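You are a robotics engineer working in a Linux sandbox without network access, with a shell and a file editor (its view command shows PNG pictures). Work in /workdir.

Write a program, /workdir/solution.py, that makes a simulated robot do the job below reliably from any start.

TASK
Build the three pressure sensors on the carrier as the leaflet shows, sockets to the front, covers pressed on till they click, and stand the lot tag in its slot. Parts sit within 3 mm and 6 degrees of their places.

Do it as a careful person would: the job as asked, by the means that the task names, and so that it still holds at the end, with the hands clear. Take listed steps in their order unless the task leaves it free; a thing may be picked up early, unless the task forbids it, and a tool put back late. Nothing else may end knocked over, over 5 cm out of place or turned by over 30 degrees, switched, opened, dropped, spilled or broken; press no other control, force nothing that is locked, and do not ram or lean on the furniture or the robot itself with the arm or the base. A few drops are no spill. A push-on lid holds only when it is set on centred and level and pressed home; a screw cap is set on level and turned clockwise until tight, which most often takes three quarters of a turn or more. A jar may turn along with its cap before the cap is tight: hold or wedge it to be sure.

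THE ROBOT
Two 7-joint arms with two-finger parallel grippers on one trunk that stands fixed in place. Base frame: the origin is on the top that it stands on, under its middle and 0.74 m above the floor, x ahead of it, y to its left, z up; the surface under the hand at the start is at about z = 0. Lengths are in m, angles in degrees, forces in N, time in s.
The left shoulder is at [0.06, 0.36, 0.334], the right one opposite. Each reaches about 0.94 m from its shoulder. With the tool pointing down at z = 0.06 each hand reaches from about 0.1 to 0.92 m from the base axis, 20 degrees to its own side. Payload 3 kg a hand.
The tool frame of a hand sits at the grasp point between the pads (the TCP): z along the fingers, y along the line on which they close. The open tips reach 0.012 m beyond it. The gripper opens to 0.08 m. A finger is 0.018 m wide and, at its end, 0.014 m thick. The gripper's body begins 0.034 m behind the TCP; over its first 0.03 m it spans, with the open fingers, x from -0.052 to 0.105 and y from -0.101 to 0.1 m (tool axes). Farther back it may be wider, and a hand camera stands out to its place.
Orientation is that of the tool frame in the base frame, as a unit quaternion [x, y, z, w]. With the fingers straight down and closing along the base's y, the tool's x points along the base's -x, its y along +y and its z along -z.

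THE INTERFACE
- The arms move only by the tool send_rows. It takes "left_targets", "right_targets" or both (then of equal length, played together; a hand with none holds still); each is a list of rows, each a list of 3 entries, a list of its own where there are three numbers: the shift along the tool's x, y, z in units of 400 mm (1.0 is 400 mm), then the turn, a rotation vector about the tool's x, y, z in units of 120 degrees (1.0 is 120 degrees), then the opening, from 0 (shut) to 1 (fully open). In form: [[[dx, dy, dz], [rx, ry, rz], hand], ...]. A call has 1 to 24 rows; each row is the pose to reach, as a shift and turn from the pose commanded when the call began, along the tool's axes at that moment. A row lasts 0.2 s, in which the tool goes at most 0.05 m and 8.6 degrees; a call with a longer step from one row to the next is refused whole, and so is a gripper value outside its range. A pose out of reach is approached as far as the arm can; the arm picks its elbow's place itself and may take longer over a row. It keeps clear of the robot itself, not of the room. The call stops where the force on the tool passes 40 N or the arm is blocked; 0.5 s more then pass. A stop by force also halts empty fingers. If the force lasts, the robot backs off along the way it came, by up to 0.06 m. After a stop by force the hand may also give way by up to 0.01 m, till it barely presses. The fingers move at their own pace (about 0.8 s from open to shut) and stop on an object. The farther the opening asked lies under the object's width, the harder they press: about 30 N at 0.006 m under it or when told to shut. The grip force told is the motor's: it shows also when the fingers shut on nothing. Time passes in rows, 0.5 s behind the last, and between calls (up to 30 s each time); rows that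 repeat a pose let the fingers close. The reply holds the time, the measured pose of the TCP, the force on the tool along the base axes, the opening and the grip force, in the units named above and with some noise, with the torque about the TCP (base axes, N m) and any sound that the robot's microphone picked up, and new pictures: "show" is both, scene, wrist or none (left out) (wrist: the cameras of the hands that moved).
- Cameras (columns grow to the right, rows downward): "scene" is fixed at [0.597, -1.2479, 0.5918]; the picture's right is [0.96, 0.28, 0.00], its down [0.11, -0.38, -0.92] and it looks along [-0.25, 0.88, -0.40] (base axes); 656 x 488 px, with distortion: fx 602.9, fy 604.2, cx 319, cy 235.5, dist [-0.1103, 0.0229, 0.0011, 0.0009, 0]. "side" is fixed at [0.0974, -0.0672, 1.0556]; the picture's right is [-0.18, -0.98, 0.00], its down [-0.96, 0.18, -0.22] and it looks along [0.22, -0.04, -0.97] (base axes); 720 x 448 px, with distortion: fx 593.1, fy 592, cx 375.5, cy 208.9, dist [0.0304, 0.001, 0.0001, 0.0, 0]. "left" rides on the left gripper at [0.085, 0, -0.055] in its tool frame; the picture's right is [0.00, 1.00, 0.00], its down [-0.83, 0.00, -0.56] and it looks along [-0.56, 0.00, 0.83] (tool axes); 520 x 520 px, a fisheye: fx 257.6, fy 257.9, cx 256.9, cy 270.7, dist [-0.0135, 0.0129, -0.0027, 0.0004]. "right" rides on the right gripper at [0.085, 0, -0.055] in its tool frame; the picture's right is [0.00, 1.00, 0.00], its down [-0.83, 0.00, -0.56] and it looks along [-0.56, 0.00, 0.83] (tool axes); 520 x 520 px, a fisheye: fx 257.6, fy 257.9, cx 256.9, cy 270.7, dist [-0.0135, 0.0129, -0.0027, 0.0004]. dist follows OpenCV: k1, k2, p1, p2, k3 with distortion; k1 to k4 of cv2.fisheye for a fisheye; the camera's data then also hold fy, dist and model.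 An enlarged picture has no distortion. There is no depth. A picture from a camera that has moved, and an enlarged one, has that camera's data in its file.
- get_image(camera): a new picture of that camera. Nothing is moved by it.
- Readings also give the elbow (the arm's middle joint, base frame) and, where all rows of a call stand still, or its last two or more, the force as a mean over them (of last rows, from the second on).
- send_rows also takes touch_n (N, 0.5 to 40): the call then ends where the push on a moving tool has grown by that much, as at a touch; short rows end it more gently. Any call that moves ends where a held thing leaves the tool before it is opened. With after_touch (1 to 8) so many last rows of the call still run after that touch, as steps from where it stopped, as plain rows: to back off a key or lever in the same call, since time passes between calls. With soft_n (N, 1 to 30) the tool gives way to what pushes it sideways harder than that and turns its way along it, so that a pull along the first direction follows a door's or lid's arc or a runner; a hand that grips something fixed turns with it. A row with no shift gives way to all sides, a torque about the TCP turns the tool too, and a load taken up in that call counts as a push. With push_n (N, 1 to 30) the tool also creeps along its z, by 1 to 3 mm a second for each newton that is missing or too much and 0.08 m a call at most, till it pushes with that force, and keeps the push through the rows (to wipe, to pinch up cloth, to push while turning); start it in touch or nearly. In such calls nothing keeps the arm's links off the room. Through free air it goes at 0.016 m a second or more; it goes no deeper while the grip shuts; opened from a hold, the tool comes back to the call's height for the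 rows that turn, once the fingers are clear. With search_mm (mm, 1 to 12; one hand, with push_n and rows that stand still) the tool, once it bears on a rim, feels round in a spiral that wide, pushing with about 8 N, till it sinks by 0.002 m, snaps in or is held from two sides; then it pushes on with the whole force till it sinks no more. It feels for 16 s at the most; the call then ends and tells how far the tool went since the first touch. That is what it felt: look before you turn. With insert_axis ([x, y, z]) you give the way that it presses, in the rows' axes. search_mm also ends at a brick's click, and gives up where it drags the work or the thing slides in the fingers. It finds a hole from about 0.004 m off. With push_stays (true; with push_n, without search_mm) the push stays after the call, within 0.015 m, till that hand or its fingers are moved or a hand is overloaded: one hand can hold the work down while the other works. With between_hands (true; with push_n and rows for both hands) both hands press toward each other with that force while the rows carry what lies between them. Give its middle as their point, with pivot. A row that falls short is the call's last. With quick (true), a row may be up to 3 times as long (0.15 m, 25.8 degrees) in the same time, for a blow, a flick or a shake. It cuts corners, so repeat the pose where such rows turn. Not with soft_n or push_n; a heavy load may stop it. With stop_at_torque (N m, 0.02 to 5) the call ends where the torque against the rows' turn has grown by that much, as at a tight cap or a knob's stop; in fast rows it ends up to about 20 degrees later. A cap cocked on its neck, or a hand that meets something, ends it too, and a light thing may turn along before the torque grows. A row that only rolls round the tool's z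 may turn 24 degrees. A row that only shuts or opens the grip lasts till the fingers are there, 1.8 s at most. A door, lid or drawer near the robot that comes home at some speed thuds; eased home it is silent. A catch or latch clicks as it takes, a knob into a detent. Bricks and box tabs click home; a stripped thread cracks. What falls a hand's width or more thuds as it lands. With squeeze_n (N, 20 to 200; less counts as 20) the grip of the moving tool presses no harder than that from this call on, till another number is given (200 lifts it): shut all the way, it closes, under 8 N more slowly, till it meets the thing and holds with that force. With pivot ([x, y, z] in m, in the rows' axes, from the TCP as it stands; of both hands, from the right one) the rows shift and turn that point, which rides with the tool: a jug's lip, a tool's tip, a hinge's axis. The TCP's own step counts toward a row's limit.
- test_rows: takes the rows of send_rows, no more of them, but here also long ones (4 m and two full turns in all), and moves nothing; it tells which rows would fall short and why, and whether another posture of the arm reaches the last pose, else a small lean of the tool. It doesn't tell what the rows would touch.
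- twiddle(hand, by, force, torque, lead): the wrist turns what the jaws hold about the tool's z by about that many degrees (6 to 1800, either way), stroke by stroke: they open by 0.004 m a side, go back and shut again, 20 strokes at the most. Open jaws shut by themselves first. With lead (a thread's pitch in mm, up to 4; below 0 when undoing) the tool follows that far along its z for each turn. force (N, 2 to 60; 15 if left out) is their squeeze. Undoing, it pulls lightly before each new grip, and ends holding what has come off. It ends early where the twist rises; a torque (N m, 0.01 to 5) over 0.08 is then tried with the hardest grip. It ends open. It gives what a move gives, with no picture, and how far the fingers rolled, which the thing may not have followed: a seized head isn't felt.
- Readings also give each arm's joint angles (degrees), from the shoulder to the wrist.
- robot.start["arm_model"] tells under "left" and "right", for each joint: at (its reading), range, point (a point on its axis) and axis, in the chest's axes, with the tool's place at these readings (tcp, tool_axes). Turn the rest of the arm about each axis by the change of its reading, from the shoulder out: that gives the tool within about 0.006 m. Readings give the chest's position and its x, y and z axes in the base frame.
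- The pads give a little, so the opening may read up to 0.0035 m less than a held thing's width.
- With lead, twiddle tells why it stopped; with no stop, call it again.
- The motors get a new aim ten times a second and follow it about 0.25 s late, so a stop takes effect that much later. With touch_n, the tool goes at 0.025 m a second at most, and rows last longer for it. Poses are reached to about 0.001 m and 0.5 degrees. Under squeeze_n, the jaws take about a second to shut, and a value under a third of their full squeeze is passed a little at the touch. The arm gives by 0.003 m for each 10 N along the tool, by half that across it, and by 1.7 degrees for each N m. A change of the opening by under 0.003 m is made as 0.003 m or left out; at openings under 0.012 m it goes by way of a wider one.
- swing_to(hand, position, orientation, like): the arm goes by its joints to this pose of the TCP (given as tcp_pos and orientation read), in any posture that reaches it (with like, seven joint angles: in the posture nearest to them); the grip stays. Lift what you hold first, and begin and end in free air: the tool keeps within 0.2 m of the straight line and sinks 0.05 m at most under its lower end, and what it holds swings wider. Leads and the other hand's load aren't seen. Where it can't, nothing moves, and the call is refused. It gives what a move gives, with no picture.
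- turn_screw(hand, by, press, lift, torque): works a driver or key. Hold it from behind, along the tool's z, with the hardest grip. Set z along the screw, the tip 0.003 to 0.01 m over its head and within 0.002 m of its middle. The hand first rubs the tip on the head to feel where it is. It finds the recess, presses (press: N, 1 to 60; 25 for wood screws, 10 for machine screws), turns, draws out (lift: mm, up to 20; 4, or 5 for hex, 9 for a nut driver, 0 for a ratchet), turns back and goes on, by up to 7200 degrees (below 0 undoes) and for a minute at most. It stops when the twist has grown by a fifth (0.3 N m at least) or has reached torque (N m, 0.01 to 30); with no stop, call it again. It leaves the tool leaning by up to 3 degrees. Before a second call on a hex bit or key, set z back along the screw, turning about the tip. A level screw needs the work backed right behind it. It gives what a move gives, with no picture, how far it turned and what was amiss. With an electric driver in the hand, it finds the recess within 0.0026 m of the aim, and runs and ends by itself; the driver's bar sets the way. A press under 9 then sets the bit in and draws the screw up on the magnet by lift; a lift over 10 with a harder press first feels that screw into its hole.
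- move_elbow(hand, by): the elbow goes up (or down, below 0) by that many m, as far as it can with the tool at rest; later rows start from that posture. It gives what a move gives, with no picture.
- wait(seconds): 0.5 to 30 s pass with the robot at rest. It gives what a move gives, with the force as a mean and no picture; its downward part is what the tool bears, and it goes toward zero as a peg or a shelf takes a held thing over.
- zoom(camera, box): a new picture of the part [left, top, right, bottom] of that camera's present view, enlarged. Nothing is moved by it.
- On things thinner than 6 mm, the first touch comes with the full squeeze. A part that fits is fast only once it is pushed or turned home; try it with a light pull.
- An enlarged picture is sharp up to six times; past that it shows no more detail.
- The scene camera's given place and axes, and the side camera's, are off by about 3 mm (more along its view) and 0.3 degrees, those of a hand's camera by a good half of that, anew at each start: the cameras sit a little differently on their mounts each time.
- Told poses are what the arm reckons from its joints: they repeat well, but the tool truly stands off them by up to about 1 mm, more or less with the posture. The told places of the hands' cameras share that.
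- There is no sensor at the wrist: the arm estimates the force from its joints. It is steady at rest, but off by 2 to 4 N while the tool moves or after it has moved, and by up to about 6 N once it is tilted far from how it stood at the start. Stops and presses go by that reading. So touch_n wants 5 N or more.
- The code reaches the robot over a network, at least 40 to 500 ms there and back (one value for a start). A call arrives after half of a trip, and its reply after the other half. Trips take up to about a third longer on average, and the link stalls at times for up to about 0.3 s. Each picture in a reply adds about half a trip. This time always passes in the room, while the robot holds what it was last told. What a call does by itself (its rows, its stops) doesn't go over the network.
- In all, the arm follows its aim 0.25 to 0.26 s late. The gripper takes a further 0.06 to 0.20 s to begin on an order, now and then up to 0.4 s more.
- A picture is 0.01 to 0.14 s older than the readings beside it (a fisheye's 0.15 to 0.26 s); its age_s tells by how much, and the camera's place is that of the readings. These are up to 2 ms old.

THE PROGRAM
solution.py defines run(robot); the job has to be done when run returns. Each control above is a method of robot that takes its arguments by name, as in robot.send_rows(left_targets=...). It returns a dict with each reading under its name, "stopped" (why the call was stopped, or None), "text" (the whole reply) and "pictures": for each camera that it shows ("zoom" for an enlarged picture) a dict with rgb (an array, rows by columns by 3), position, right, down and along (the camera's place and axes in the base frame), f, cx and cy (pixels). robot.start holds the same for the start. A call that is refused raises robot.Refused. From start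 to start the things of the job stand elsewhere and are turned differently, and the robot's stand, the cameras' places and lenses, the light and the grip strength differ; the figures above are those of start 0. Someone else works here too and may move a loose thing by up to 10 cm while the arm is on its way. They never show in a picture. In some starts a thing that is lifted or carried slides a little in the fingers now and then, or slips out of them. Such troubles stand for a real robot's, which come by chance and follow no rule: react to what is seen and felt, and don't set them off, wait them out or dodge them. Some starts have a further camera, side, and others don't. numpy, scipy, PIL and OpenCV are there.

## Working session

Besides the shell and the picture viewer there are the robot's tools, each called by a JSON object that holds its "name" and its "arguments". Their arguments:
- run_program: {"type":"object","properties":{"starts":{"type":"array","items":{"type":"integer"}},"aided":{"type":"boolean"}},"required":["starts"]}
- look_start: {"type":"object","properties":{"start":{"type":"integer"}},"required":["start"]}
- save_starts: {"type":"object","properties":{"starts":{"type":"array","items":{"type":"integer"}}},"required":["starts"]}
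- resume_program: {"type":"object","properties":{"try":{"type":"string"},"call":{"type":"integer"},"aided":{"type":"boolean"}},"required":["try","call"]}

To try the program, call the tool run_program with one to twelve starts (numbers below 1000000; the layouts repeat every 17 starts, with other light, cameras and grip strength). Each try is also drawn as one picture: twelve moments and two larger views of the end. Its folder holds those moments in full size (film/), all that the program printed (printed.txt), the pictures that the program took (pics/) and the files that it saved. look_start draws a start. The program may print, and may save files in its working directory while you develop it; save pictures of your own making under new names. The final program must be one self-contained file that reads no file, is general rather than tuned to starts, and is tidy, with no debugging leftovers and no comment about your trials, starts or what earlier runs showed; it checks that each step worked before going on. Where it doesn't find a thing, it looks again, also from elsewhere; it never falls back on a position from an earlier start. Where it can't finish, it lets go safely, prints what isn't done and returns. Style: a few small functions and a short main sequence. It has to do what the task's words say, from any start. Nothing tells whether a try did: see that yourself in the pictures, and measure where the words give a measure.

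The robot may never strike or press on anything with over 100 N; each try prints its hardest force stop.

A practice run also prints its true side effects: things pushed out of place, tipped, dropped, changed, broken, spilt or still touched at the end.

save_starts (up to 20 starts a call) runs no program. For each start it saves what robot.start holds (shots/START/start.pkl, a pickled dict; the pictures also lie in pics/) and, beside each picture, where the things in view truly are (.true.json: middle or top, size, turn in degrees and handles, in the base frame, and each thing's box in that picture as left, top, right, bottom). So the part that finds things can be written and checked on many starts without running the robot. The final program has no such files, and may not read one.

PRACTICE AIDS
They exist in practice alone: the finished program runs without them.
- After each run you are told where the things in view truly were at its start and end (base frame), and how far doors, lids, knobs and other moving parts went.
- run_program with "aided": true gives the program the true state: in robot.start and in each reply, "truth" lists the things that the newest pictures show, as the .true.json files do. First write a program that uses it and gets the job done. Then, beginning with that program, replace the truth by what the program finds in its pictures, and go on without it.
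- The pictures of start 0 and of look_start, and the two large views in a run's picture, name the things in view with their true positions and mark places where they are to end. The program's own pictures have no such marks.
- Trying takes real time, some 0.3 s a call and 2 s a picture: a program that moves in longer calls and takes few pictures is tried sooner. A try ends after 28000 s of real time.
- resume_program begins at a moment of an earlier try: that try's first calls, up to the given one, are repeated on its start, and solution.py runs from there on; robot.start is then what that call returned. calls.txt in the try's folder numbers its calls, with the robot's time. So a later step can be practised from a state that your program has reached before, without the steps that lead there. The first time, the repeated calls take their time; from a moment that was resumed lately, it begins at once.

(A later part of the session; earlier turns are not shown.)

```bash
cd /workdir; cat dev/p5_plan.py | head -420
```

```text
# ---------------------------------------------------------------- planning

CARRY_HEIGHT = 56
LEANS = np.arange(-50, 81.0)


@dataclass
class Grip:
    tool: np.ndarray  # in the part's frame, as the part lies
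    load: np.ndarray  # the part in the tool's frame, once the fingers have shut
    width: float
    direct: bool  # whether the part can be set in with it


def hover(shape, T):
    return raised(T, CARRY_HEIGHT - shape.lowest(T))


def way_in(shape, T, tool):
    """The poses by which the hand comes to a part at T: from above, and at last along its fingers."""
    near, heights = tool @ pose(z=-18), carry(T, shape.corners)[:, 2]
    height = max(tool[2, 3] + CARRY_HEIGHT - heights.min(), heights.max() + 25, near[2, 3])
    return raised(near, height - near[2, 3]), near, tool


def is_free(tool, opening, things, bench):
    for shape, T in hand_shapes(tool, opening) + [(CAMERAS, tool)]:
        if (shape.lowest(T) < (0.3 if shape is FINGER else 2) or bench.off_middle(carry(T, shape.corners)).max() > 645
                or any(meet(shape, T, other, place, 8 if other is LEAFLET else 0.5) for other, place in things)):
            return False
    return tool[0, 2] < 0.45


def landings(shape, load):
    """For each lean of the hand: how far from upright, and how roughly, the part would come to rest."""
    ups = np.stack([np.sin(np.radians(LEANS)), 0 * LEANS, -np.cos(np.radians(LEANS))], 1)
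    foot, tips, palm = ((ups @ corners.T).min(1) for corners in
                        (carry(load, shape.corners), FINGER.corners, np.vstack([PALM.corners, CAMERAS.corners])))
    drop, ups = np.maximum(0, foot - np.minimum(tips - 0.4, palm - 2.5)), ups @ load[:3, :3]
    axis = abs(ups / shape.size).argmax(1)
    share = ups[np.arange(len(ups)), axis]
    rest = np.where(axis < 2, 90, np.where(share > 0, 0, 180))
    rough = 0.5 * np.degrees(np.arccos(np.minimum(1, abs(share)))) + 0.1 * abs(LEANS) + 3 * drop
    return np.where(drop < 4, rest + rough, 999), drop


def direct_grips(part):
    hand, kind = part.hand, part.kind
    turns = sorted((pose(yaw=turn) for turn in kind.turns), key=lambda turn: norm(turn_between(part.pose @ turn, part.goal)))
    grips = [Grip(turn @ G, inv(G), kind.width, True) for G, turn in product(kind.grips, turns)]
    rooms = [min(ROOMY, round(hand.room(part.pose @ g.tool)), round(hand.room(part.goal @ inv(g.load)))) for g in grips]
    return [grip for grip, room in ranked(zip(grips, rooms)) if room >= CRAMPED]


def pad_places(points, slope, floor):
    """Places for the pads on a face, whose points are given in the tool's axes, and how long a hold each gives."""
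    for x in np.linspace(points[:, 0].min(), points[:, 0].max(), 7):
        under = points[abs(points[:, 0] - x) < 8.5]
        if len(under):
            deepest = min(under[:, 2].min() + 17, (floor - slope[0] * x + 9 * abs(slope[0])) / slope[2])
            for tips in deepest - np.array([0, 1.5, 4, 8]):
                touched = under[under[:, 2] < tips - 0.3]
                if len(touched) and norm(np.ptp(touched, axis=0)) > 3:
                    yield np.array([x, 0, tips - 12]), touched.mean(0), norm(np.ptp(touched, axis=0))


def other_grips(part):
    """All the grips with which the part might be moved to a better place or set upright, the handiest first."""
    shape, hand, grips = part.shape, part.hand, []
    floor = max(0, shape.lowest(part.pose)) + (0.5 if shape is TAG else 1.2)
    for (middle, axis, width, points), sign in product(shape.pinches(range(0, 90, 15) if shape is CELL else [0]), (1, -1)):
        middle, axis = carry(part.pose, middle), sign * part.pose[:3, :3] @ axis
        yaw, slant = np.degrees([np.arctan2(-axis[0], axis[1]), np.arcsin(axis[2].clip(-1, 1))])
        for roll in np.linspace(slant, 0, 1 + round(abs(slant) / 10)):
            level = pose(*middle, yaw, 0, roll)
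            T = about(middle, rotation(axis, level[:3, 1])) @ part.pose
            for lean in range(-50, 81, 5 if shape in (CELL, TAG) else 10) if abs(roll) < 45 and abs(slant - roll) < 35 else ():
                frame = level @ pose(pitch=lean) @ DOWN
                sink = abs(frame[2, 1]) * (width / 2 + 18)
                for place, touch, hold in pad_places(carry(inv(frame) @ T, points), frame[2, :3], floor + sink - middle[2]):
                    tool = frame @ pose(*place)
                    if hand.room(tool) >= CRAMPED:
                        lever = norm(carry(frame, touch) - part.middle)
                        cost = (landings(shape, inv(tool) @ T)[0].min() + 60 / min(hold, 15) + 0.3 * lever + 0.15 * abs(lean)
                                + 0.2 * abs(roll) + 0.6 * abs(slant - roll) + 0.05 * abs(yaw) + 0.4 * max(0, ROOMY - hand.room(tool)))
                        grips.append((Grip(inv(part.pose) @ tool, inv(tool) @ T, width, False), -cost))
    return [grip for grip, _ in ranked(grips)]


def first_in_reach(hand, options, spare):
    """The first of the (choice, way) pairs whose way the hand can go."""
    failed = []
    for choice, way in options:
        if not any(len(way) == len(other) and all(is_near(A, B, 50, 12) for A, B in zip(way, other)) for other in failed):
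            if hand.reaches(way, spare):
                return choice
            failed.append(way)
            if len(failed) > 25:
                break


def free_grips(part, grips, bench):
    hand, shape, things = part.hand, part.shape, bench.around(part)
    for grip in grips:
        above, near, tool = way_in(shape, part.pose, part.pose @ grip.tool)
        if (sum(is_near(tool, tried, 8, 15) for tried in part.tried) > 1
                or not is_free(tool, grip.width + 3, things + [(shape, tool @ grip.load)], bench)):
            continue
        openings = [opening for opening in np.minimum(80, grip.width + np.array([7, 12, 20, 26]))
                    if all(is_free(T, opening, things + [(shape, part.pose)], bench) for T in (tool, near, above))]
        if openings:
            way = [*route(hand.pose, above), tool, above]
            if grip.direct:
                way += [*route(above, hover(shape, part.goal) @ inv(grip.load)), part.goal @ inv(grip.load)]
            yield (grip, openings[-2:][0]), way


def lies_by_seat(part):
    return norm(part.pose[:3, 3] - part.goal[:3, 3]) < 15 and tilt(part.pose) < 45


def choose_grip(part, bench):
    """A grip that is free and in reach, and the opening for it."""
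    choice = first_in_reach(part.hand, free_grips(part, direct_grips(part), bench), 6)
    if choice or (part.kind is CELLS and lies_by_seat(part) and len(part.tried) < 8):
        return choice
    return first_in_reach(part.hand, free_grips(part, other_grips(part), bench), 3)


def free_slides(part, bench):
    """Where the shut fingers could start and end to slide the part into its seat or into the open."""
    hand, shape, things = part.hand, part.shape, bench.around(part)
    top = np.append(part.middle[:2], carry(part.pose, shape.corners)[:, 2].max())
    shifts = [(shift, sum(not meet(shape, pose(*shift) @ part.pose, *thing, margin) for thing in things for margin in (-2, 5, 15, 25)))
              for shift in circle(30, 0, n=12)]
    shifts = [shift for shift, _ in ranked(shifts)[:4]]
    if lies_by_seat(part):
        shifts.insert(0, (carry(part.goal, shape.middle) - part.middle) * (1.1, 1.1, 0))
    for shift, yaw in product(shifts, (90, 0, 45, -45)):
        start, end = (pose(*top + way, yaw) @ held(0) for way in (0, shift))
        if all(is_free(T, 0, things, bench) and hand.room(T) > CRAMPED for T in (start, end)):
            yield (start, shift), [*route(hand.pose, raised(start, 60)), start, end]


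def free_places(part, bench):
    """Poses on the bare table in which the part could be left, upright if possible and easy to grip again."""
    hand, shape, things = part.hand, part.shape, bench.around(part)
    room = int((shape.size.max() + 50) / CELL_SIZE)
    bare = (cv2.blur(np.float32(bench.bare), (room, room)) > 0.97) & bench.workspace & (bench.off_middle(TABLE_GRID) < 500)
    spots = TABLE_GRID[::5, ::5][(bare & (TABLE_GRID[..., 0] < 500))[::5, ::5]]
    spots = spots[norm(spots[:, :2] - BASES[hand.side], axis=1) > ROOMY]
    costs, drops = landings(shape, hand.load)
    places = []
    for k, yaw in product({costs.argmin(), *costs[::10].argsort()[:4] * 10}, range(-150, 151, 15)):
        T = pose(yaw=yaw, pitch=LEANS[k]) @ DOWN @ hand.load
        T = pose(*-carry(T, shape.middle)[:2], drops[k] - shape.lowest(T)) @ T
        heading = min(norm(turn_between(T @ pose(yaw=turn), pose())) for turn in part.kind.turns[::6] or [0])
        awkward = 0.3 * heading if costs[k] < 90 else 20 * abs(T[1, 2]) + 8 * T[0, 2]
        wrists = spots[:, :2] + wrist(T @ inv(hand.load))
        cost = costs[k] + awkward + 0.1 * abs(yaw) + 0.1 * norm(spots - hand.pose[:3, 3], axis=1)
        roomy = norm(wrists - BASES[hand.side], axis=1) > ROOMY
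        places += [((spot, T), -c) for spot, c in zip(spots[roomy], cost[roomy])]
    for (spot, T), _ in ranked(places):
        T = pose(*spot) @ T
        tool, above = T @ inv(hand.load), hover(shape, T) @ inv(hand.load)
        if (not any(meet(shape, T, *thing, 25) for thing in things) and is_free(tool, hand.span + 7, things, bench)
                and is_free(pose(*spot, 0) @ held(2), 80, things, bench)):
            yield T, [*route(hand.pose, above), tool, tool @ pose(z=-18)]


# ---------------------------------------------------------------- handling


def slide(part, bench):
    """Slides the part a little way with the finger tips. Out of this hand's reach, it is left to the other."""
    hand = part.hand
    choice = first_in_reach(hand, free_slides(part, bench), 3)
    if not choice:
        part.hand = bench.other(hand)
        return
    (start, shift), hand.opening = choice, 0
    part.tried += (start,)
    hand.travel(raised(start, 60))
    if hand.feel_to(raised(start, 6)):
        hand.feel_to(raised(start, part.shape.lowest(part.pose) + 13 - start[2, 3]), step=2)
        hand.move(pose(*shift) @ hand.pose, step=2, push_n=6)


def take(part, bench, sure):
    """Picks the part up, and tells whether it can be set in with this grip."""
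    hand = part.hand
    if hand.twisted:
        hand.swing(bench.lookout(hand, part.pose[1, 3]))
    for _ in range(4):
        choice = choose_grip(part, bench)
        if not choice:
            slide(part, bench)
            raise Trouble("there was no room to grip it")
        grip, hand.opening = choice
        hand.travel(way_in(part.shape, part.pose, part.pose @ grip.tool)[0])
        sight(part, bench, sure)
        above, near, tool = way_in(part.shape, part.pose, part.pose @ grip.tool)
        if is_near(above, hand.pose, 12, 10) and is_free(tool, hand.opening, bench.around(part), bench):
            break
    part.tried += (tool,)
    hand.move(above, raised(above, -5))
    hand.feel_to(near, tool)
    if not is_near(hand.pose, tool, 2.7, 3):
        part.tried += (tool,)
        raise Trouble("the hand met something on its way down")
    hand.set_fingers(0)
    hand.part, hand.span, hand.load = part, grip.width, inv(hand.pose) @ tool @ grip.load
    hand.load[1, 3] = grip.load[1, 3]
    lift(hand)
    return grip.direct


def lift(hand):
    shape, T = hand.part.shape, hand.pose @ hand.load
    hand.rise_to(hand.pose[2, 3] + max(10, CARRY_HEIGHT - shape.lowest(T)))


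def lower(part, goal, entry, feel_round=False):
    """Lowers the part by touch, and tells how far above the goal it stopped."""
    hand = part.hand
    tool = goal @ inv(hand.load)
    hand.move(hover(part.shape, goal) @ inv(hand.load))
    if hand.feel_to(raised(tool, entry + 4)):
        hand.feel_to(raised(tool, -4), step=1.5)
    if feel_round and hand.pose[2, 3] > tool[2, 3] + 2.5:
        hand.feel_round()
    return hand.pose[2, 3] - tool[2, 3]


def release(hand):
    part, hand.part = hand.part, None
    hand.set_fingers(hand.span + 7)
    hand.move(*way_in(part.shape, part.pose, hand.pose)[1::-1])


def set_down(part, bench):
    """Leaves the part on the bare table."""
    hand = part.hand
    for _ in range(3):
        goal = first_in_reach(hand, free_places(part, bench), 6)
        if goal is None:
            break
        above = hover(part.shape, goal) @ inv(hand.load)
        swing = min(1, abs(hand.pose[2, 2] - above[2, 2]) + norm(hand.pose[2, :2] - above[2, :2])) * part.shape.size.max() / 2
        hand.rise_to(hand.pose[2, 3] + swing)
        hand.travel(raised(above, swing))
        if lower(part, goal, 4) < 9:
            return release(hand)
        bench.bare &= norm(TABLE_GRID - goal[:3, 3], axis=2) > 40
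        lift(hand)
    raise Trouble("there is no room to set it down")


def set_in(part, bench):
    hand = part.hand
    for attempt in range(3):
        if attempt:
            lift(hand)
        hand.travel(hover(part.shape, part.goal) @ inv(hand.load))
        view = hand.look_at(raised(part.goal, 20)[:3, 3])
        sight_load(view, part)
        sight_host(view, part, bench)
        if lower(part, part.goal, part.kind.entry, feel_round=True) < 2.5:
            break
    release(hand)


def press(cover):
    """Presses on the cover's middle with the shut fingers till it clicks."""
    hand, top = cover.hand, cover.goal @ held(10)
    hand.travel(raised(top, 30))
    hand.set_fingers(0)
    if hand.feel_to(raised(top, 5)):
        hand.feel_to(raised(top, -4), step=1.5)
    for _ in range(8):
        if hand.clicked or hand.force[2] > 31:
            break
        hand.move(raised(hand.pose, -2), step=1)
    hand.move(raised(top, 50))
    if not hand.clicked:
        raise Trouble("it did not click")


def clear(hand, bench):
    """Empties the hand and raises it off the things."""
    if hand.part:
        lift(hand)
        set_down(hand.part, bench)
    hand.rise_to(100)
    hand.set_fingers(80)


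def fell_home(part, bench):
    """Whether a part that was last seen at its seat lies in it."""
    if part.pose is None or norm(part.pose[:2, 3] - part.goal[:2, 3]) > 25:
        return False
    part.hand.rise_to(100)
    part.hand.travel(hover(part.shape, part.goal) @ part.kind.grips[0])
    return is_seated(part, bench)


def find_again(part, bench):
    """Finds a part that is lost, and tells whether it lies in its seat."""
    if fell_home(part, bench):
        return True
    search(part, bench)
    return fell_home(part, bench)


def put_in(part, bench, lost):
    """One go at getting the part into its seat."""
    part.hand.clicked = False
    for _ in range(4):
        if lost and find_again(part, bench):
            break
        if take(part, bench, 0.33 if lost else 0.55):
            set_in(part, bench)
            if not is_seated(part, bench):
                raise Trouble("it is not in its seat")
            break
        set_down(part, bench)
        lost = tilt(part.pose) > 8
    else:
        raise Trouble("it still can't be gripped for setting in")
    if part.kind is COVERS:
        press(part)


def mount(part, bench, lost=False):
    for attempt in range(10):
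        try:
            if attempt:
                for hand in bench.hands:
                    if not hand.parked:
                        clear(hand, bench)
            if not part.host.done:
                mount(part.host, bench, lost=True)
            bench.park(bench.other(part.hand))
            put_in(part, bench, lost or attempt > 0 or part.pose is None)
            part.done = True
            return
        except (Trouble, part.hand.robot.Refused) as trouble:
            print(f"{part.name}: {trouble}")
    raise Trouble(f"the {part.name} could not be put in")


def withdraw(hand, bench):
    """Lets go of what the hand holds and takes it out of the way."""
    with suppress(Trouble):
        if not hand.parked:
            clear(hand, bench)
    with suppress(Trouble):
        if hand.part:
            hand.feel_to(raised(hand.pose, -hand.pose[2, 3]))
            release(hand)
    with suppress(Trouble):
        bench.park(hand)


def run(robot):
    bench = Bench(Hand(robot, "left"), Hand(robot, "right"))
    try:
        survey(bench)
        for part in bench.parts:
            mount(part, bench)
    except (Trouble, robot.Refused) as trouble:
        print(trouble)
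        print("Not done:", ", ".join(part.name for part in bench.parts if not part.done))
    for hand in bench.hands:
        withdraw(hand, bench)
```

```bash
cd /workdir; cat dev/p4_job.py
```

```text
# ---------------------------------------------------------------- the things


def held(tips, x=0, yaw=0, lean=0):
    """The tool's pose in a part's frame, with the finger tips this high above the part's foot."""
    return pose(x, 0, tips + 12 * np.cos(np.radians(lean)) + 9 * np.sin(np.radians(abs(lean))), yaw, lean) @ DOWN


@dataclass(eq=False)
class Kind:
    shape: Shape
    painted: float = 1  # the least share of it that shows its paint
    width: float = 0  # between the fingers, as it is set in
    entry: float = 0  # how high above its seat it may first touch something
    grips: tuple = ()  # those with which it can be set in, the best first
    places: tuple = ()  # in the holder
    turns: tuple = (0,)  # those about z that leave it the same
    shade: float = 1  # how bright it looks, for its paint


@dataclass(eq=False)
class Thing:
    name: str
    kind: Kind
    paint: str = None
    hand: Hand = None
    host: "Thing" = None
    seat: np.ndarray = None  # in the host's frame
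    pose: np.ndarray = None  # where it was last seen
    done: bool = False
    tried: tuple = ()  # the tool's poses at which it was gripped

    @property
    def shape(self):
        return self.kind.shape

    @property
    def middle(self):
        return carry(self.pose, self.shape.middle)

    @property
    def goal(self):
        return self.host.pose @ self.seat


HOUSINGS = Kind(HOUSING, 0.65, 48, 7, [held(11), *(held(10, 21, lean=lean) for lean in (15, 25, 35, 45))], shade=0.55)
CELLS = Kind(CELL, 0.4, 18, 4, [held(4.2, yaw=90)], [pose(-58, y, 6) for y in (70, 0, -70)], range(-180, 180, 5))
BOARDS = Kind(BOARD, 0.45, 14, 15, [held(4.5, yaw=90), held(4.5, yaw=-90)], [pose(23, y, 13) for y in (74, 0, -74)])
COVERS = Kind(COVER, 0.85, 54.6, 7, [held(2), held(2, -12), held(2, -24), held(2, -24, lean=-10),
                                     *(held(1.5, 15, lean=lean) for lean in (20, 35))])
TAGS = Kind(TAG, 0.4, 50, 10, [held(26, lean=lean) for lean in (0, 15, 25)], [pose(90, 0, 6)], (0, 180))


class Bench:
    """What is known of the table. The parts are listed in the order of the leaflet's steps."""

    def __init__(self, left, right):
        self.hands = left, right
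        self.carrier = Thing("carrier", Kind(CARRIER), "orange", left, pose=pose(), done=True)
        self.holder = Thing("holder", Kind(HOLDER), "white", right)
        self.leaflet = Thing("leaflet", Kind(LEAFLET))
        housings = [Thing(f"{paint} housing", HOUSINGS, paint, left, self.carrier, pose(0, y, PLATE))
                    for paint, y in zip(("white", "black", "blue"), NESTS)]
        cells = [Thing(f"cell of the {h.name}", CELLS, "brass", right, h, pose(z=3.5)) for h in housings]
        boards = [Thing(f"{paint} board", BOARDS, paint, right, h, pose(z=13))
                  for paint, h in zip(("red", "green", "yellow"), housings)]
        covers = [Thing(f"{h.paint} cover", COVERS, h.paint, left, h, pose(z=22.4)) for h in housings]
        tag = Thing("lot tag", TAGS, "yellow", right, self.carrier, pose(0, SLOT, PLATE, 90))
        self.parts = [*housings[::-1], *cells, *boards, *covers, tag]
        self.bare = np.zeros(TABLE_GRID.shape[:2], bool)

    def around(self, thing):
        things = self.carrier, self.holder, self.leaflet, *self.parts
        return [(t.shape, t.pose) for t in things if t.pose is not None and t is not thing]

    def off_middle(self, points):
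        """How far to the side of the table's middle the points lie. The carrier stands in that middle."""
        return abs(points[..., 1] - self.carrier.pose[1, 3])

    @property
    def workspace(self):
        off_feet = norm(abs(TABLE_GRID[..., :2]) - BASES["left"], axis=2) > 100
        return off_feet & (abs(TABLE_GRID[..., 0] - 360) < 320) & (self.off_middle(TABLE_GRID) < 590)

    def lookout(self, hand, y, height=250):
        """The hand's place for looking down at y: over the table, and clear of where the other hand is parked."""
        middle = self.carrier.pose[1, 3] * hand.outward
        y = np.clip(y * hand.outward, max(middle - 440, -480) + 220, middle + 440) * hand.outward
        return pose(370, y, height, pitch=10) @ DOWN

    def park(self, hand):
        if not hand.parked:
            hand.swing(self.lookout(hand, 480 * hand.outward, HIGH))
            hand.parked = True

    def other(self, hand):
        return self.hands[hand is self.hands[0]]


# ---------------------------------------------------------------- finding

SURE = 0.42  # an outline that fits better than this is taken for the thing


def look_from(hand, y, bench):
    bench.park(bench.other(hand))
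    hand.swing(bench.lookout(hand, y))
    view = hand.look()
    bench.bare |= view.painted(TABLE_GRID, "table")
    return view


def locate(plate, places, bench):
    """Finds the carrier or the holder, looking from one place after the other, and gives the view that shows it."""
    for y in places:
        view = look_from(plate.hand, y, bench)
        for spot in patches(view.painted(TABLE_GRID + 10 * UP, plate.paint) & bench.workspace, 250)[:4]:
            poses = [pose(*spot, yaw) for yaw in range(-48, 49, 2)]
            T, quality = hunt(view, plate.shape, poses, grid(70, 3.5), 3.5, (10, 10, 1, 0.1, 0.1, 5))
            if quality > 0.48:
                plate.pose = raised(T, -T[2, 3])
                return view
    raise Trouble(f"the {plate.name} is nowhere to be seen")


def find_leaflet(views):
    trials = [hunt(view, LEAFLET, [pose(x, y, 0, yaw) for x in (470, 545) for yaw in range(-12, 13, 3)],
                   grid(40, 5), 5, (20, 20, 1, 0.1, 0.1, 5))[0] for view in views for y in range(-300, 301, 75)]
    return max(trials, key=lambda T: sum(len(view.outline(LEAFLET, T)[0]) * fit([view], LEAFLET, T, [1] * 6)[1] for view in views))


def lookalikes(part, bench):
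    """The known things whose paint could be taken for the part's."""
    paints = (part.paint, "yellow") if part.kind is CELLS else (part.paint,)
    return [t for t in bench.parts if t.paint in paints and t is not part and t.pose is not None]


def tinted(view, part, bench, points):
    """Which of the points show the part's paint, other than on a thing that is known."""
    mask = view.painted(points, part.paint, part.kind.shade)
    for thing in lookalikes(part, bench):
        mask[mask] = ~thing.shape.hides(thing.pose, 2 * points[mask] - view.eye, view.eye)
    return mask


def spots_like(view, part, bench):
    lift = (5 + part.shape.middle[2]) * UP
    return patches(tinted(view, part, bench, TABLE_GRID + lift) & bench.workspace, np.median(part.shape.size)) + lift


def cell_share(view, cell, T, bench):
    """How well the colours agree with a cell: it shows its steel face, or else is a small thing all of brass."""
    middle = carry(T, CELL.middle)
    if unit(view.eye - middle) @ T[:3, 2] > 0.45:
        return min(1, 1.2 - view.painted(carry(T, circle(3.5, 8.5)), cell.paint).mean())
    inside, outside = tinted(view, cell, bench, middle + circle(3, 0)), view.painted(middle + circle(15, 0), cell.paint)
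    return min(1, 2 * inside.mean()) * max(0, 1 - 3 * outside.mean())


def paint_share(view, part, T, bench):
    """From 0 to 1: how well the colours in sight agree with the pose."""
    points = carry(T, part.shape.skin)
    for shape, place in bench.around(part):
        points = points[~shape.hides(place, points, view.eye)]
    if not len(points):
        return 0
    share = min(1, view.painted(points, part.paint, part.kind.shade).mean() / part.kind.painted)
    return share * cell_share(view, part, T, bench) if part.kind is CELLS else share


def likeness(view, part, T, quality, bench):
    loose = [(t.shape, t.pose) for t in bench.parts if t.pose is not None and t is not part and not t.done]
    in_sight = len(view.outline(part.shape, T, loose)[0]) / len(part.shape.outline(T, view.eye))
    return quality * paint_share(view, part, T, bench) * min(1, in_sight / 0.7)


def find_on_table(view, part, bench):
    """The best place for the upright part on the table, and how like the part that looks."""
    shape, findings = part.shape, []
    for spot in spots_like(view, part, bench)[:6]:
        T, quality = hunt(view, shape, [pose(*spot[:2], 0, yaw) for yaw in range(-88, 89, 8)], grid(16, 2), 2, (10, 10, 0.1, 0.1, 0.1, 8))
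        if not any(meet(shape, T, *other, -4) for other in bench.around(part)):
            findings.append((T, likeness(view, part, T, quality, bench)))
    return best(findings)


def find_in_holder(view, part, bench):
    """The free place in the holder that shows most of the part's paint, and how much."""
    places = [bench.holder.pose @ place for place in part.kind.places]
    free = [T for T in places if not any(t.pose is not None and is_near(t.pose, T, 1, 1) for t in bench.parts)]
    return best((T, paint_share(view, part, T, bench)) for T in free)


def survey(bench):
    """Looks over the whole table and notes where everything lies."""
    left, right = bench.hands
    locate(bench.carrier, (0, 200, -200), bench)
    calibrate(right, bench)
    calibrate(left, bench)
    views = [look_from(left, 0, bench), look_from(left, 350, bench), locate(bench.holder, (-370, -200, -500), bench)]
    bench.leaflet.pose = find_leaflet(views)
    for part in bench.parts:
        if part.kind.places:
            T, sureness = find_in_holder(views[2], part, bench)
        else:
            T, sureness = best(find_on_table(view, part, bench) for view in views[:2])
        part.pose = T if sureness > SURE else None


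def calibrate(hand, bench):
    """Finds how far the camera is off its given place, by looking at the carrier from two sides."""
    carrier, rows, seen = bench.carrier, [], []
    bench.park(bench.other(hand))
    for yaw in (0, -90 * hand.outward):
        hand.travel(carrier.pose @ pose(z=80, yaw=yaw) @ DOWN)
        T, quality = hunt(hand.look(), CARRIER, [carrier.pose], grid(8, 2), 2, (5, 5, 5, 0.05, 0.05, 2), bench.around(carrier))
        if quality < SURE:
            raise Trouble("the carrier is not where it was seen")
        rows.append(np.hstack([np.eye(3)[:, :2], -hand.pose[:3, :3]]))
        seen.append(T[:3, 3])
    solution = np.linalg.lstsq(np.vstack(rows), np.hstack(seen), rcond=None)[0]
    hand.camera_error = hand.camera_error + solution[2:]
    carrier.pose = pose(*np.append(solution[:2], 0) - T[:3, 3]) @ T


def face_up(T):
    axis = abs(T[2, :3]).argmax()
    return axis, np.sign(T[2, axis])


def laid_flat(shape, T):
    axis, sign = face_up(T)
    up = UP - T[2, 2] * T[:3, 2] if shape is CELL and axis < 2 else sign * T[:3, axis]
    return about(carry(T, shape.middle), rotation(up, UP)) @ T


def print_up(views, T):
    """The tag's outline is the same either way up; its print lies in its upper half."""
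    flipped, word = T @ about(TAG.middle, (180, 0, 0)), grid(3.5, 0.5)[:, [2, 0, 1]] * (1, 3, 1) + (0, 0, 31.5)
    if tilt(T) < 35 or tilt(T) > 145:
        return min(T, flipped, key=tilt)
    return max(T, flipped, key=lambda U: sum(view.colours(carry(U, word))[:, 0].std() for view in views))


def merit(views, part, T, quality, bench):
    """How much of the pictures a pose explains."""
    shape, others = part.shape, bench.around(part)
    rays = np.vstack([view.outline(shape, T, others)[0] - view.eye for view in views])
    length = (norm(np.cross(rays[:, 0], rays[:, 1]), axis=1) / norm(rays[:, 0], axis=1)).sum()
    rests = shape.lowest(T) < 3 or any(meet(shape, T, *other, 3.5) for other in others)
    possible = 1 if rests and not any(meet(shape, T, *other, -2.5) for other in others) else 0.25
    colours = np.mean([paint_share(view, part, T, bench) for view in views])
    return length / (4 * np.sort(shape.size)[1:].sum()) * (quality - 0.3) * colours * possible


def recognise(views, part, spot, bench):
    """The part's pose near the spot, however it lies, from two enlarged views."""
    shape, findings, reach = part.shape, [], 1.5 if part.kind is CELLS else 4
    poses = guesses(views[0], shape, spot, lambda points: tinted(views[0], part, bench, points))
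    poses = [T for k, T in enumerate(poses) if k < 10 or sum(face_up(U) == face_up(T) for U in poses[:k]) < 3]
    poses += [T @ about(shape.middle, turn) for T in poses[:3] for turn in 180 * np.eye(3)]
    for T, tipping, odds in [(T, 15, 1) for T in poses] + [(laid_flat(shape, T), 0.01, 1.2) for T in poses]:
        T, _ = fit(views[:1], shape, T, (10, 10, 3, tipping, tipping, 15), reach=reach)
        T, _ = shifted(views[1], shape, T, np.outer(range(-15, 40), unit(views[0].eye - carry(T, shape.middle))), 1)
        T, quality = fit(views, shape, T, (10, 10, 10, tipping, tipping, 15), bench.around(part), reach)
        if shape.lowest(T) < 2.5:
            slack = (3, 3, 0.01, tipping / 5, tipping / 5, 3)
            T, quality = fit(views, shape, raised(T, -shape.lowest(T)), slack, bench.around(part))
        findings.append((T, odds * merit(views, part, T, quality, bench)))
    T, worth = best(findings)
    if shape is BOARD and part.pose is not None:
        T = min(T, T @ pose(yaw=180), key=lambda U: norm(turn_between(U, part.pose)))
    return print_up(views, T) if shape is TAG else T, worth


def examine(part, spot, bench):
    """Looks at the spot from two sides."""
    hand, views = part.hand, []
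    y = bench.lookout(hand, spot[1] + 90 * hand.outward)[1, 3]
    y = bench.lookout(hand, y - 180 * hand.outward)[1, 3]
    for side in (0, 180):
        hand.travel(bench.lookout(hand, y + side * hand.outward))
        views.append(hand.look_at(spot, 90))
    for thing in bench.parts + [bench.holder]:
        if thing is not part and thing.pose is not None and not thing.done and norm(thing.middle - spot) < 60 + thing.shape.size.max() / 2:
            T, quality = fit(views, thing.shape, thing.pose, (3, 3, 0.1, 0.1, 0.1, 2), bench.around(thing), 4)
            thing.pose = T if quality > 0.55 else thing.pose
    return recognise(views[::-1], part, spot, bench)


def search(part, bench):
    """Looks for the part where it was last seen, then all over the table."""
    hand, seen = part.hand, []
    last = [] if part.pose is None else [np.append(part.middle[:2], 8 + part.shape.middle[2])]
    for y in [spot[1] for spot in last] + [y * hand.outward for y in (150, 450, -200)]:
        hand.swing(bench.lookout(hand, y))
        spots, findings = list(spots_like(hand.look(), part, bench)), []
        near = [spot for spot in spots[:12] if last and norm(spot - last[0]) < 70]
        for spot in near[:2] + last + spots[:6] + [t.middle for t in lookalikes(part, bench) if t.kind is not CELLS]:
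            if all(norm(spot - other) > 22 for other in seen) and best(findings)[1] < 0.5:
                seen.append(spot)
                findings.append(examine(part, spot, bench))
        if best(findings)[1] > 0.15:
            part.pose = best(findings)[0]
            return
    raise Trouble("it is nowhere to be seen")


def sight(part, bench, sure):
    """Measures the part anew from close by."""
    view, upright = part.hand.look(), abs(part.pose[2, 2])
    spin = 0.01 if part.kind is CELLS and upright > 0.7 else 8
    tipping = 0.01 if is_near(part.pose, laid_flat(part.shape, part.pose), 9, 1) else 2
    poses = [about(part.middle, yaw * UP) @ part.pose for yaw in (-spin, 0, spin)]
    T, quality = hunt(view, part.shape, poses, grid(12, 2), 2, (10, 10, 0.2, tipping, tipping, spin), bench.around(part))
    if likeness(view, part, T, quality, bench) < sure:
        raise Trouble("it is not where it was seen")
    part.pose = T


def sight_host(view, part, bench):
    host = part.host
    T, quality = fit([view], host.shape, host.pose, (3, 3, 1, 0.05, 0.05, 1), bench.around(host), 1.8)
    if quality < 0.35:
        host.done = host is bench.carrier
        raise Trouble(f"the {host.name} is not where it was")
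    host.pose = T


def sight_load(view, part):
    """Measures how the part lies between the fingers."""
    hand = part.hand
    along_sight = (hand.pose @ pose(pitch=-50))[:3, :3]
    slack = (3, 1, 0.1, 0.1, 1, 0.1) if part.kind is CELLS else (5, 1, 5, 0.5, 8, 0.5)
    T, quality = fit([view], part.shape, hand.pose @ hand.load, slack, axes=along_sight)
    if quality < 0.6:
        poses = [hand.pose @ pose(pitch=pitch) @ hand.load for pitch in range(-24, 25, 6)]
        shifts = grid(14, 2)[:, [0, 2, 1]] @ hand.pose[:3, :3].T
        T, quality = best([(T, quality), hunt(view, part.shape, poses, shifts, 2, slack, axes=along_sight)])
    if quality < 0.35:
        raise Trouble("it can't be made out between the fingers")
    part.pose, hand.load = T, inv(hand.pose) @ T


def is_seated(part, bench):
    view = part.hand.look_at(carry(part.goal, part.shape.middle))
    sight_host(view, part, bench)
    slack = (2, 2, 0.1, 2, 2, 0.1) if part.kind is CELLS else (2, 2, 2, 2, 2, 2)
    poses = [pose(*shift) @ part.goal for shift in grid(1.2, 1.2)]
    T, quality = hunt(view, part.shape, poses, np.zeros((1, 3)), 1.2, slack, bench.around(part))
    if quality < SURE or paint_share(view, part, T, bench) < 0.4 or not is_near(T, part.goal, 2.2, 4):
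        return False
    part.pose = T
    return True
```

```bash
cd /workdir; cat dev/p2_vision.py dev/p3_hand.py
```

```text
# ---------------------------------------------------------------- vision

TABLE_BLUE = np.array([72, 113, 150])
CELL_SIZE = 4
TABLE_GRID = grid(660, CELL_SIZE).reshape(331, 331, 3) + (360, 0, 0)
PAINTS = {  # ranges of hue, saturation and value, in the light in which the table is TABLE_BLUE
    "white": ((-60, 300), (0, 0.2), (115, 999)), "black": ((-60, 300), (0, 0.45), (0, 115)),
    "blue": ((216, 250), (0.55, 1), (0, 999)), "red": ((-30, 14), (0.3, 1), (0, 999)),
    "green": ((85, 175), (0.2, 1), (0, 999)), "yellow": ((34, 65), (0.4, 1), (0, 999)),
    "brass": ((25, 65), (0.2, 1), (0, 999)), "orange": ((12, 33), (0.45, 1), (0, 999)),
    "table": ((195, 216), (0.25, 0.8), (60, 999))}


class View:
    """One picture of a hand camera, with the (shape, pose) pairs that stand in its way."""

    def __init__(self, picture, offset, screens):
        self.camera, self.screens = picture, screens
        self.eye = 1000 * picture["position"] + offset
        self.axes = np.array([picture[k] for k in ("right", "down", "along")])
        self.rgb = cv2.GaussianBlur(picture["rgb"].astype(np.float32), (0, 0), 0.7)

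    def project(self, points):
        c, p = self.camera, (points - self.eye) @ self.axes.T
        scale = 1 / np.maximum(p[..., 2], 1e-3)
        if c.get("model") == "fisheye":
            side = np.hypot(p[..., 0], p[..., 1]) + 1e-9
            angle = np.arctan2(side, p[..., 2])
            scale = np.where(angle < 1.08, angle * np.polyval([*c["dist"][::-1], 1], angle ** 2), 9) / side
        return p[..., :2] * scale[..., None] * (c["f"], c.get("fy", c["f"])) + (c["cx"], c["cy"])

    def shows(self, points):
        uv = self.project(points)
        return ((uv > 3) & (uv < np.array(self.rgb.shape[1::-1]) - 4)).all(-1)

    def colours(self, points):
        uv = self.project(points).astype(np.float32).reshape(len(points), -1, 2)
        return cv2.remap(self.rgb, uv, None, cv2.INTER_LINEAR, borderMode=cv2.BORDER_REPLICATE).reshape(points.shape)

    def contrast(self, points, side):
        """From 0 to 1: how much the picture differs on the two sides of the points."""
        a, b = self.colours(points + side), self.colours(points - side)
        change = norm(a - b, axis=-1) / ((a + b).mean(-1) / 2 + 25)
        return change / (change + 0.4)

    @cached_property
    def gains(self):
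        near = TABLE_GRID[norm(TABLE_GRID[..., :2] - self.eye[:2], axis=2) < 250]
        colours = self.colours(near[self.shows(near)])
        blueness = (colours[:, 2] - colours[:, 0]) / (colours.sum(1) + 30)
        low, high = np.percentile(blueness, [60, 90])
        return TABLE_BLUE / np.median(colours[(blueness >= low) & (blueness <= high)], 0)

    def match_light(self, other, points):
        self.gains = other.gains * other.colours(points).mean(0) / self.colours(points).mean(0)

    def painted(self, points, paint, shade=1):
        rgb = (self.colours(points) * self.gains / shade).astype(np.float32).reshape(len(points), -1, 3)
        hsv = cv2.cvtColor(rgb, cv2.COLOR_RGB2HSV).reshape(points.shape)
        hsv[..., 0] = (hsv[..., 0] + 60) % 360 - 60
        low, high = np.array(PAINTS[paint]).T
        return ((hsv >= low) & (hsv <= high)).all(-1) & self.shows(points)

    def pixel(self, point):
        return norm(point - self.eye) / self.camera["f"]

    def outline(self, shape, T, others=()):
        """The pieces of outline in sight, and for each the direction across it and the line of sight."""
        edges = shape.outline(T, self.eye, [*self.screens, *others])
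        edges = edges[self.shows(edges).all(1)]
        across = np.cross(edges[:, 0] - self.eye, edges[:, 1] - self.eye)
        return edges, across / norm(across, axis=1, keepdims=True)

    def nearest_edges(self, edges, across, reach):
        """How far across each piece an edge of the picture lies, and how strong that is."""
        step = max(0.7 * self.pixel(edges.mean((0, 1))), reach / 8)
        ticks = np.arange(-int(2 * reach / step) - 3, int(2 * reach / step) + 4) * step
        along = np.linspace(edges[:, 0], edges[:, 1], 9, axis=1)[:, 1:-1]
        profile = self.colours(along[:, :, None] + ticks[:, None] * across[:, None, None]).mean(1)
        slope = norm(profile[:, 2:] - profile[:, :-2], axis=2)
        before, here, after = slope[:, :-2], slope[:, 1:-1], slope[:, 2:]
        strength = here * (here >= np.maximum(before, after)) / (profile[:, 2:-2].mean(2) + 25)
        best = np.arange(len(edges)), (strength * np.exp(-(ticks[2:-2] / reach) ** 2 / 2)).argmax(1)
        fine = (before - after)[best] / np.minimum((before - 2 * here + after)[best], -1e-6) / 2
        return ticks[2:-2][best[1]] + step * fine.clip(-0.5, 0.5), strength[best]


def patches(mask, size):
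    """The middles of the patches of about this size in a mask of the table, the clearest first."""
    mask = cv2.morphologyEx(np.float32(mask), cv2.MORPH_CLOSE, np.ones([int(0.25 * size / CELL_SIZE) * 2 + 1] * 2))
    inner, outer = (cv2.GaussianBlur(mask, (0, 0), share * size / CELL_SIZE) for share in (0.35, 0.7))
    score = inner - outer
    peaks = (score == cv2.dilate(score, np.ones((7, 7)))) & (score > 0.03)
    return TABLE_GRID[peaks][np.argsort(-score[peaks])]


def fit(views, shape, T, slack, others=(), reach=2.5, axes=np.eye(3)):
    """The pose near T that lays the outline on the pictures' edges, and the share of it that then lies on one.

    slack is how far it may shift along and turn about the axes.
    """
    finest, moved = max(0.45, *(1.2 * view.pixel(carry(T, shape.middle)) for view in views)), np.zeros(6)
    for reach in np.geomspace(max(reach, finest), finest, 5).tolist() + [finest]:
        seen = [view.outline(shape, T, others) for view in views]
        seen = [(*outline, *view.nearest_edges(*outline, reach)) for view, outline in zip(views, seen) if len(outline[0]) > 5]
        if not seen:
            return T, 0.0
        edges, across, off, strength = map(np.concatenate, zip(*seen))
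        middle = carry(T, shape.middle)
        J = np.hstack([across @ axes, np.radians(np.cross(edges.mean(1) - middle, across)) @ axes])
        prior, step = np.diag(1 / np.square(slack)), np.zeros(6)
        for spread in (1, 0.6, 0.4, 0.4):
            weight = strength / (strength + 0.15) / ((off - J @ step) ** 2 + (spread * reach) ** 2)
            step = np.linalg.solve(J.T * weight @ J + prior, J.T * weight @ off - prior @ moved)
        T = pose(*axes @ step[:3]) @ about(middle, axes @ step[3:]) @ T
        moved += step
    return T, np.mean(np.exp(-((off - J @ step) / finest * 1.5) ** 2) * np.minimum(1, strength / 0.1))


def best(findings):
    return max(findings, key=lambda finding: finding[1], default=(np.eye(4), 0.0))


def shifted(view, shape, T, shifts, step):
    """The pose at that shift at which the outline lies on most contrast, and how much that is."""
    edges, across = view.outline(shape, T)
    if len(edges) < 6:
        return T, 0.0
    score = view.contrast(edges.mean(1) + shifts[:, None], across * max(0.7 * step, view.pixel(T[:3, 3]))).mean(1)
    return pose(*shifts[score.argmax()]) @ T, score.max()


def hunt(view, shape, poses, shifts, step, slack, others=(), axes=np.eye(3)):
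    """Tries each of the poses at each of the shifts, and fits the best few."""
    trials = ranked(shifted(view, shape, T, shifts, step) for T in poses)
    return best(fit([view], shape, T, slack, others, 1.2 * step, axes) for T, _ in trials[:4])


def ranked(findings):
    return sorted(findings, key=lambda finding: -finding[1])


def guesses(view, shape, spot, painted, reach=36, attitudes=200):
    """Poses of any attitude near the spot in which the shape would look like the picture, the likeliest first."""
    step, spins = 2 if shape is CELL else 3, np.arange(0, 360, 10)
    frame, distance = pose(*spot) @ turned(rotation(UP, view.eye - spot)), norm(view.eye - spot)
    n, m = int(52 / step), int(reach / step)
    plane = carry(frame, grid((n + m) * step, step)).reshape(2 * (n + m) + 1, -1, 3)
    weight = 0.5 + 0.5 * cv2.dilate(painted(plane).astype(np.float32), np.ones((3, 3)))
    maps = [view.contrast(plane, frame[:3, :3] @ side) * weight - 0.25 for side in circle(0.7 * step, 0, n=24)]
    windows = sliding_window_view(np.float32(maps), (2 * m + 1, 2 * m + 1), (1, 2))
    trials = []
    for k in np.arange(0.5, attitudes):
        T = pose(pitch=np.degrees(np.arccos(1 - 2 * k / attitudes))) @ pose(yaw=137.5 * k) @ pose(*-shape.middle)
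        edges = shape.outline(T, distance * UP)
        ends = edges @ (1, 1j, 0) / (1 - edges[..., 2] / distance) * np.exp(1j * np.radians(spins))[:, None, None]
        middles, along = ends.mean(2) / step + n + n * 1j, ends[..., 1] - ends[..., 0]
        index = np.rint([np.angle(along * 1j) * 12 / np.pi, middles.real, middles.imag]).astype(int)
        score = np.einsum("seij,e->sij", windows[tuple(index)], np.float32(abs(along[0])))
        s, i, j = np.unravel_index(score.argmax(), score.shape)
        shift = about(view.eye, rotation(spot - view.eye, plane[n + i, n + j] - view.eye))
        trials.append((shift @ frame @ pose(yaw=spins[s]) @ T, score.max()))
    return [T for T, _ in ranked(trials)]


# ---------------------------------------------------------------- hands

DOWN = pose(pitch=180)
BASES = {"left": np.array([60, 360]), "right": np.array([60, -360])}
LANE = 395  # with its wrist at this x, a hand can turn and travel sideways, clear of its own arm and of the leaflet
ROOMY, CRAMPED = 330, 268  # how far from its foot an arm likes to have its wrist, and how far it must
HIGH = 330  # above everything on the table


class Trouble(Exception):
    """A step that did not work."""


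def between(A, B, step):
    """Poses on the straight way from A to B, a row apart."""
    shift, turn = B[:3, 3] - A[:3, 3], turn_between(A, B)
    count = 1 + int(max(norm(shift) / step, norm(turn) / 7))
    return [pose(*shift * share) @ A @ turned(turn * share) for share in np.arange(1, count + 1) / count]


def raised(T, by):
    return pose(z=by) @ T


def wrist(T):
    return carry(T, np.array([0, 0, -210]))[:2]


def route(A, B):
    """The corners of the way from A to B."""
    if is_near(A, B, 40, 25):
        return [B]
    return [pose(LANE - max(wrist(T)[0], T[0, 3] - 45)) @ T for T in (A, B)] + [B]


def hand_shapes(T, width):
    return [(PALM, T), (FINGER, T @ pose(y=width / 2)), (FINGER, T @ pose(y=-width / 2, yaw=180))]


class Hand:
    def __init__(self, robot, side):
        self.robot, self.side, self.outward = robot, side, np.sign(BASES[side][1])
        self.part = self.load = self.span = None  # what it holds, its pose in the tool's frame, its width there
        self.clicked = self.parked = False
        self.read(robot.start)
        self.opening, self.camera_error = min(80, self.width), np.zeros(3)

    def read(self, reply):
        self.pose = pose(*1000 * np.array(reply[self.side + "_tcp_pos"]))
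        self.pose[:3, :3] = Rotation.from_quat(reply[self.side + "_orientation"]).as_matrix()
        self.width = 1000 * reply[self.side + "_gripper_width"]
        self.force = np.array(reply[self.side + "_wrist_force"])
        self.twisted = abs(reply[self.side + "_joint angles"][2]) > 30
        self.stopped, self.parked = reply["stopped"], False
        self.clicked |= "snap" in reply["text"]
        if self.part:
            self.part.pose = self.pose @ self.load
            if "left the tool" in reply["text"] or not max(0.4, self.span - 4.5) < self.width < self.span + 3:
                self.part = None
                raise Trouble("it is not between the fingers")

    def rows(self, poses):
        return {self.side + "_targets": [[(carry(inv(self.pose), T[:3, 3]) / 400).tolist(),
                                          (turn_between(self.pose, T) / 120).tolist(), self.opening / 80] for T in poses]}

    def reaches(self, poses, spare):
        """Whether it can go from pose to pose, with this much to spare towards the arm's foot."""
        inward = [spare * unit(BASES[self.side] - T[:2, 3]) for T in poses]
        rows = self.rows([pose(*shift) @ T for shift, T in zip(inward, poses)])
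        try:
            return "every row is in reach" in self.robot.test_rows(**rows)["text"]
        except self.robot.Refused:
            return False

    def room(self, T):
        return norm(wrist(T) - BASES[self.side])

    def move(self, *goals, step=35, **options):
        """Goes straight from pose to pose, and tells whether it got there."""
        path = [T for A, B in zip((self.pose, *goals), goals) for T in between(A, B, step)]
        for first in range(0, len(path), 24):
            poses = path[first:first + 24]
            self.read(self.robot.send_rows(**self.rows(poses), **options))
            if self.stopped or not is_near(self.pose, poses[-1], 8, 1.5):
                return False
        return True

    def travel(self, goal):
        if not self.move(*route(self.pose, goal)):
            raise Trouble(self.stopped or f"the {self.side} hand fell short")

    def feel_to(self, *goals, step=5):
        return self.move(*goals, step=step, touch_n=8)

    def feel_round(self):
        """Feels in a spiral for the hole that what it holds has just missed."""
        self.read(self.robot.send_rows(**self.rows([self.pose] * 3), push_n=10, search_mm=4,
                                       insert_axis=(-self.pose[2, :3]).tolist()))

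    def rise_to(self, height):
        if self.pose[2, 3] < height:
            self.move(raised(self.pose, height - self.pose[2, 3]))

    def swing(self, goal):
        """Goes to the goal from high above, where the arm takes a posture with its elbow up."""
        top, (x, y) = raised(goal, HIGH - goal[2, 3]), wrist(goal) - BASES[self.side]
        heading = -self.outward * np.degrees(np.arctan2(y, x))
        start = pose(max(0, LANE - wrist(self.pose)[0]), 0, max(0, HIGH - self.pose[2, 3])) @ self.pose
        if self.move(start) or self.pose[2, 3] > HIGH - 15:
            with suppress(self.robot.Refused):
                self.read(self.robot.swing_to(hand=self.side, position=(top[:3, 3] / 1000).tolist(),
                                              orientation=Rotation.from_matrix(top[:3, :3]).as_quat().tolist(),
                                              like=[heading, -30, 0, 150, 0, 70, heading]))
        if not is_near(self.pose, top, 20, 5):
            self.travel(top)
        self.move(goal)

    def set_fingers(self, opening):
        self.opening = min(80, opening)
        self.read(self.robot.send_rows(**self.rows([self.pose])))

    def view(self, picture):
        return View(picture, self.pose[:3, :3] @ self.camera_error, hand_shapes(self.pose, self.width))

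    def look(self):
        self.read(self.robot.wait(seconds=0.5))
        return self.view(self.robot.get_image(camera=self.side)["pictures"][self.side])

    def look_at(self, point, radius=65):
        """An enlarged view of what lies round the point."""
        wide = self.look()
        half = min(200, radius / wide.pixel(point))
        middle = wide.project(point).clip(half, len(wide.rgb) - half)
        box = np.hstack([middle - half, middle + half]).astype(int).tolist()
        view = self.view(self.robot.zoom(camera=self.side, box=box)["pictures"]["zoom"])
        view.match_light(wide, point + grid(30, 3))
        return view
```

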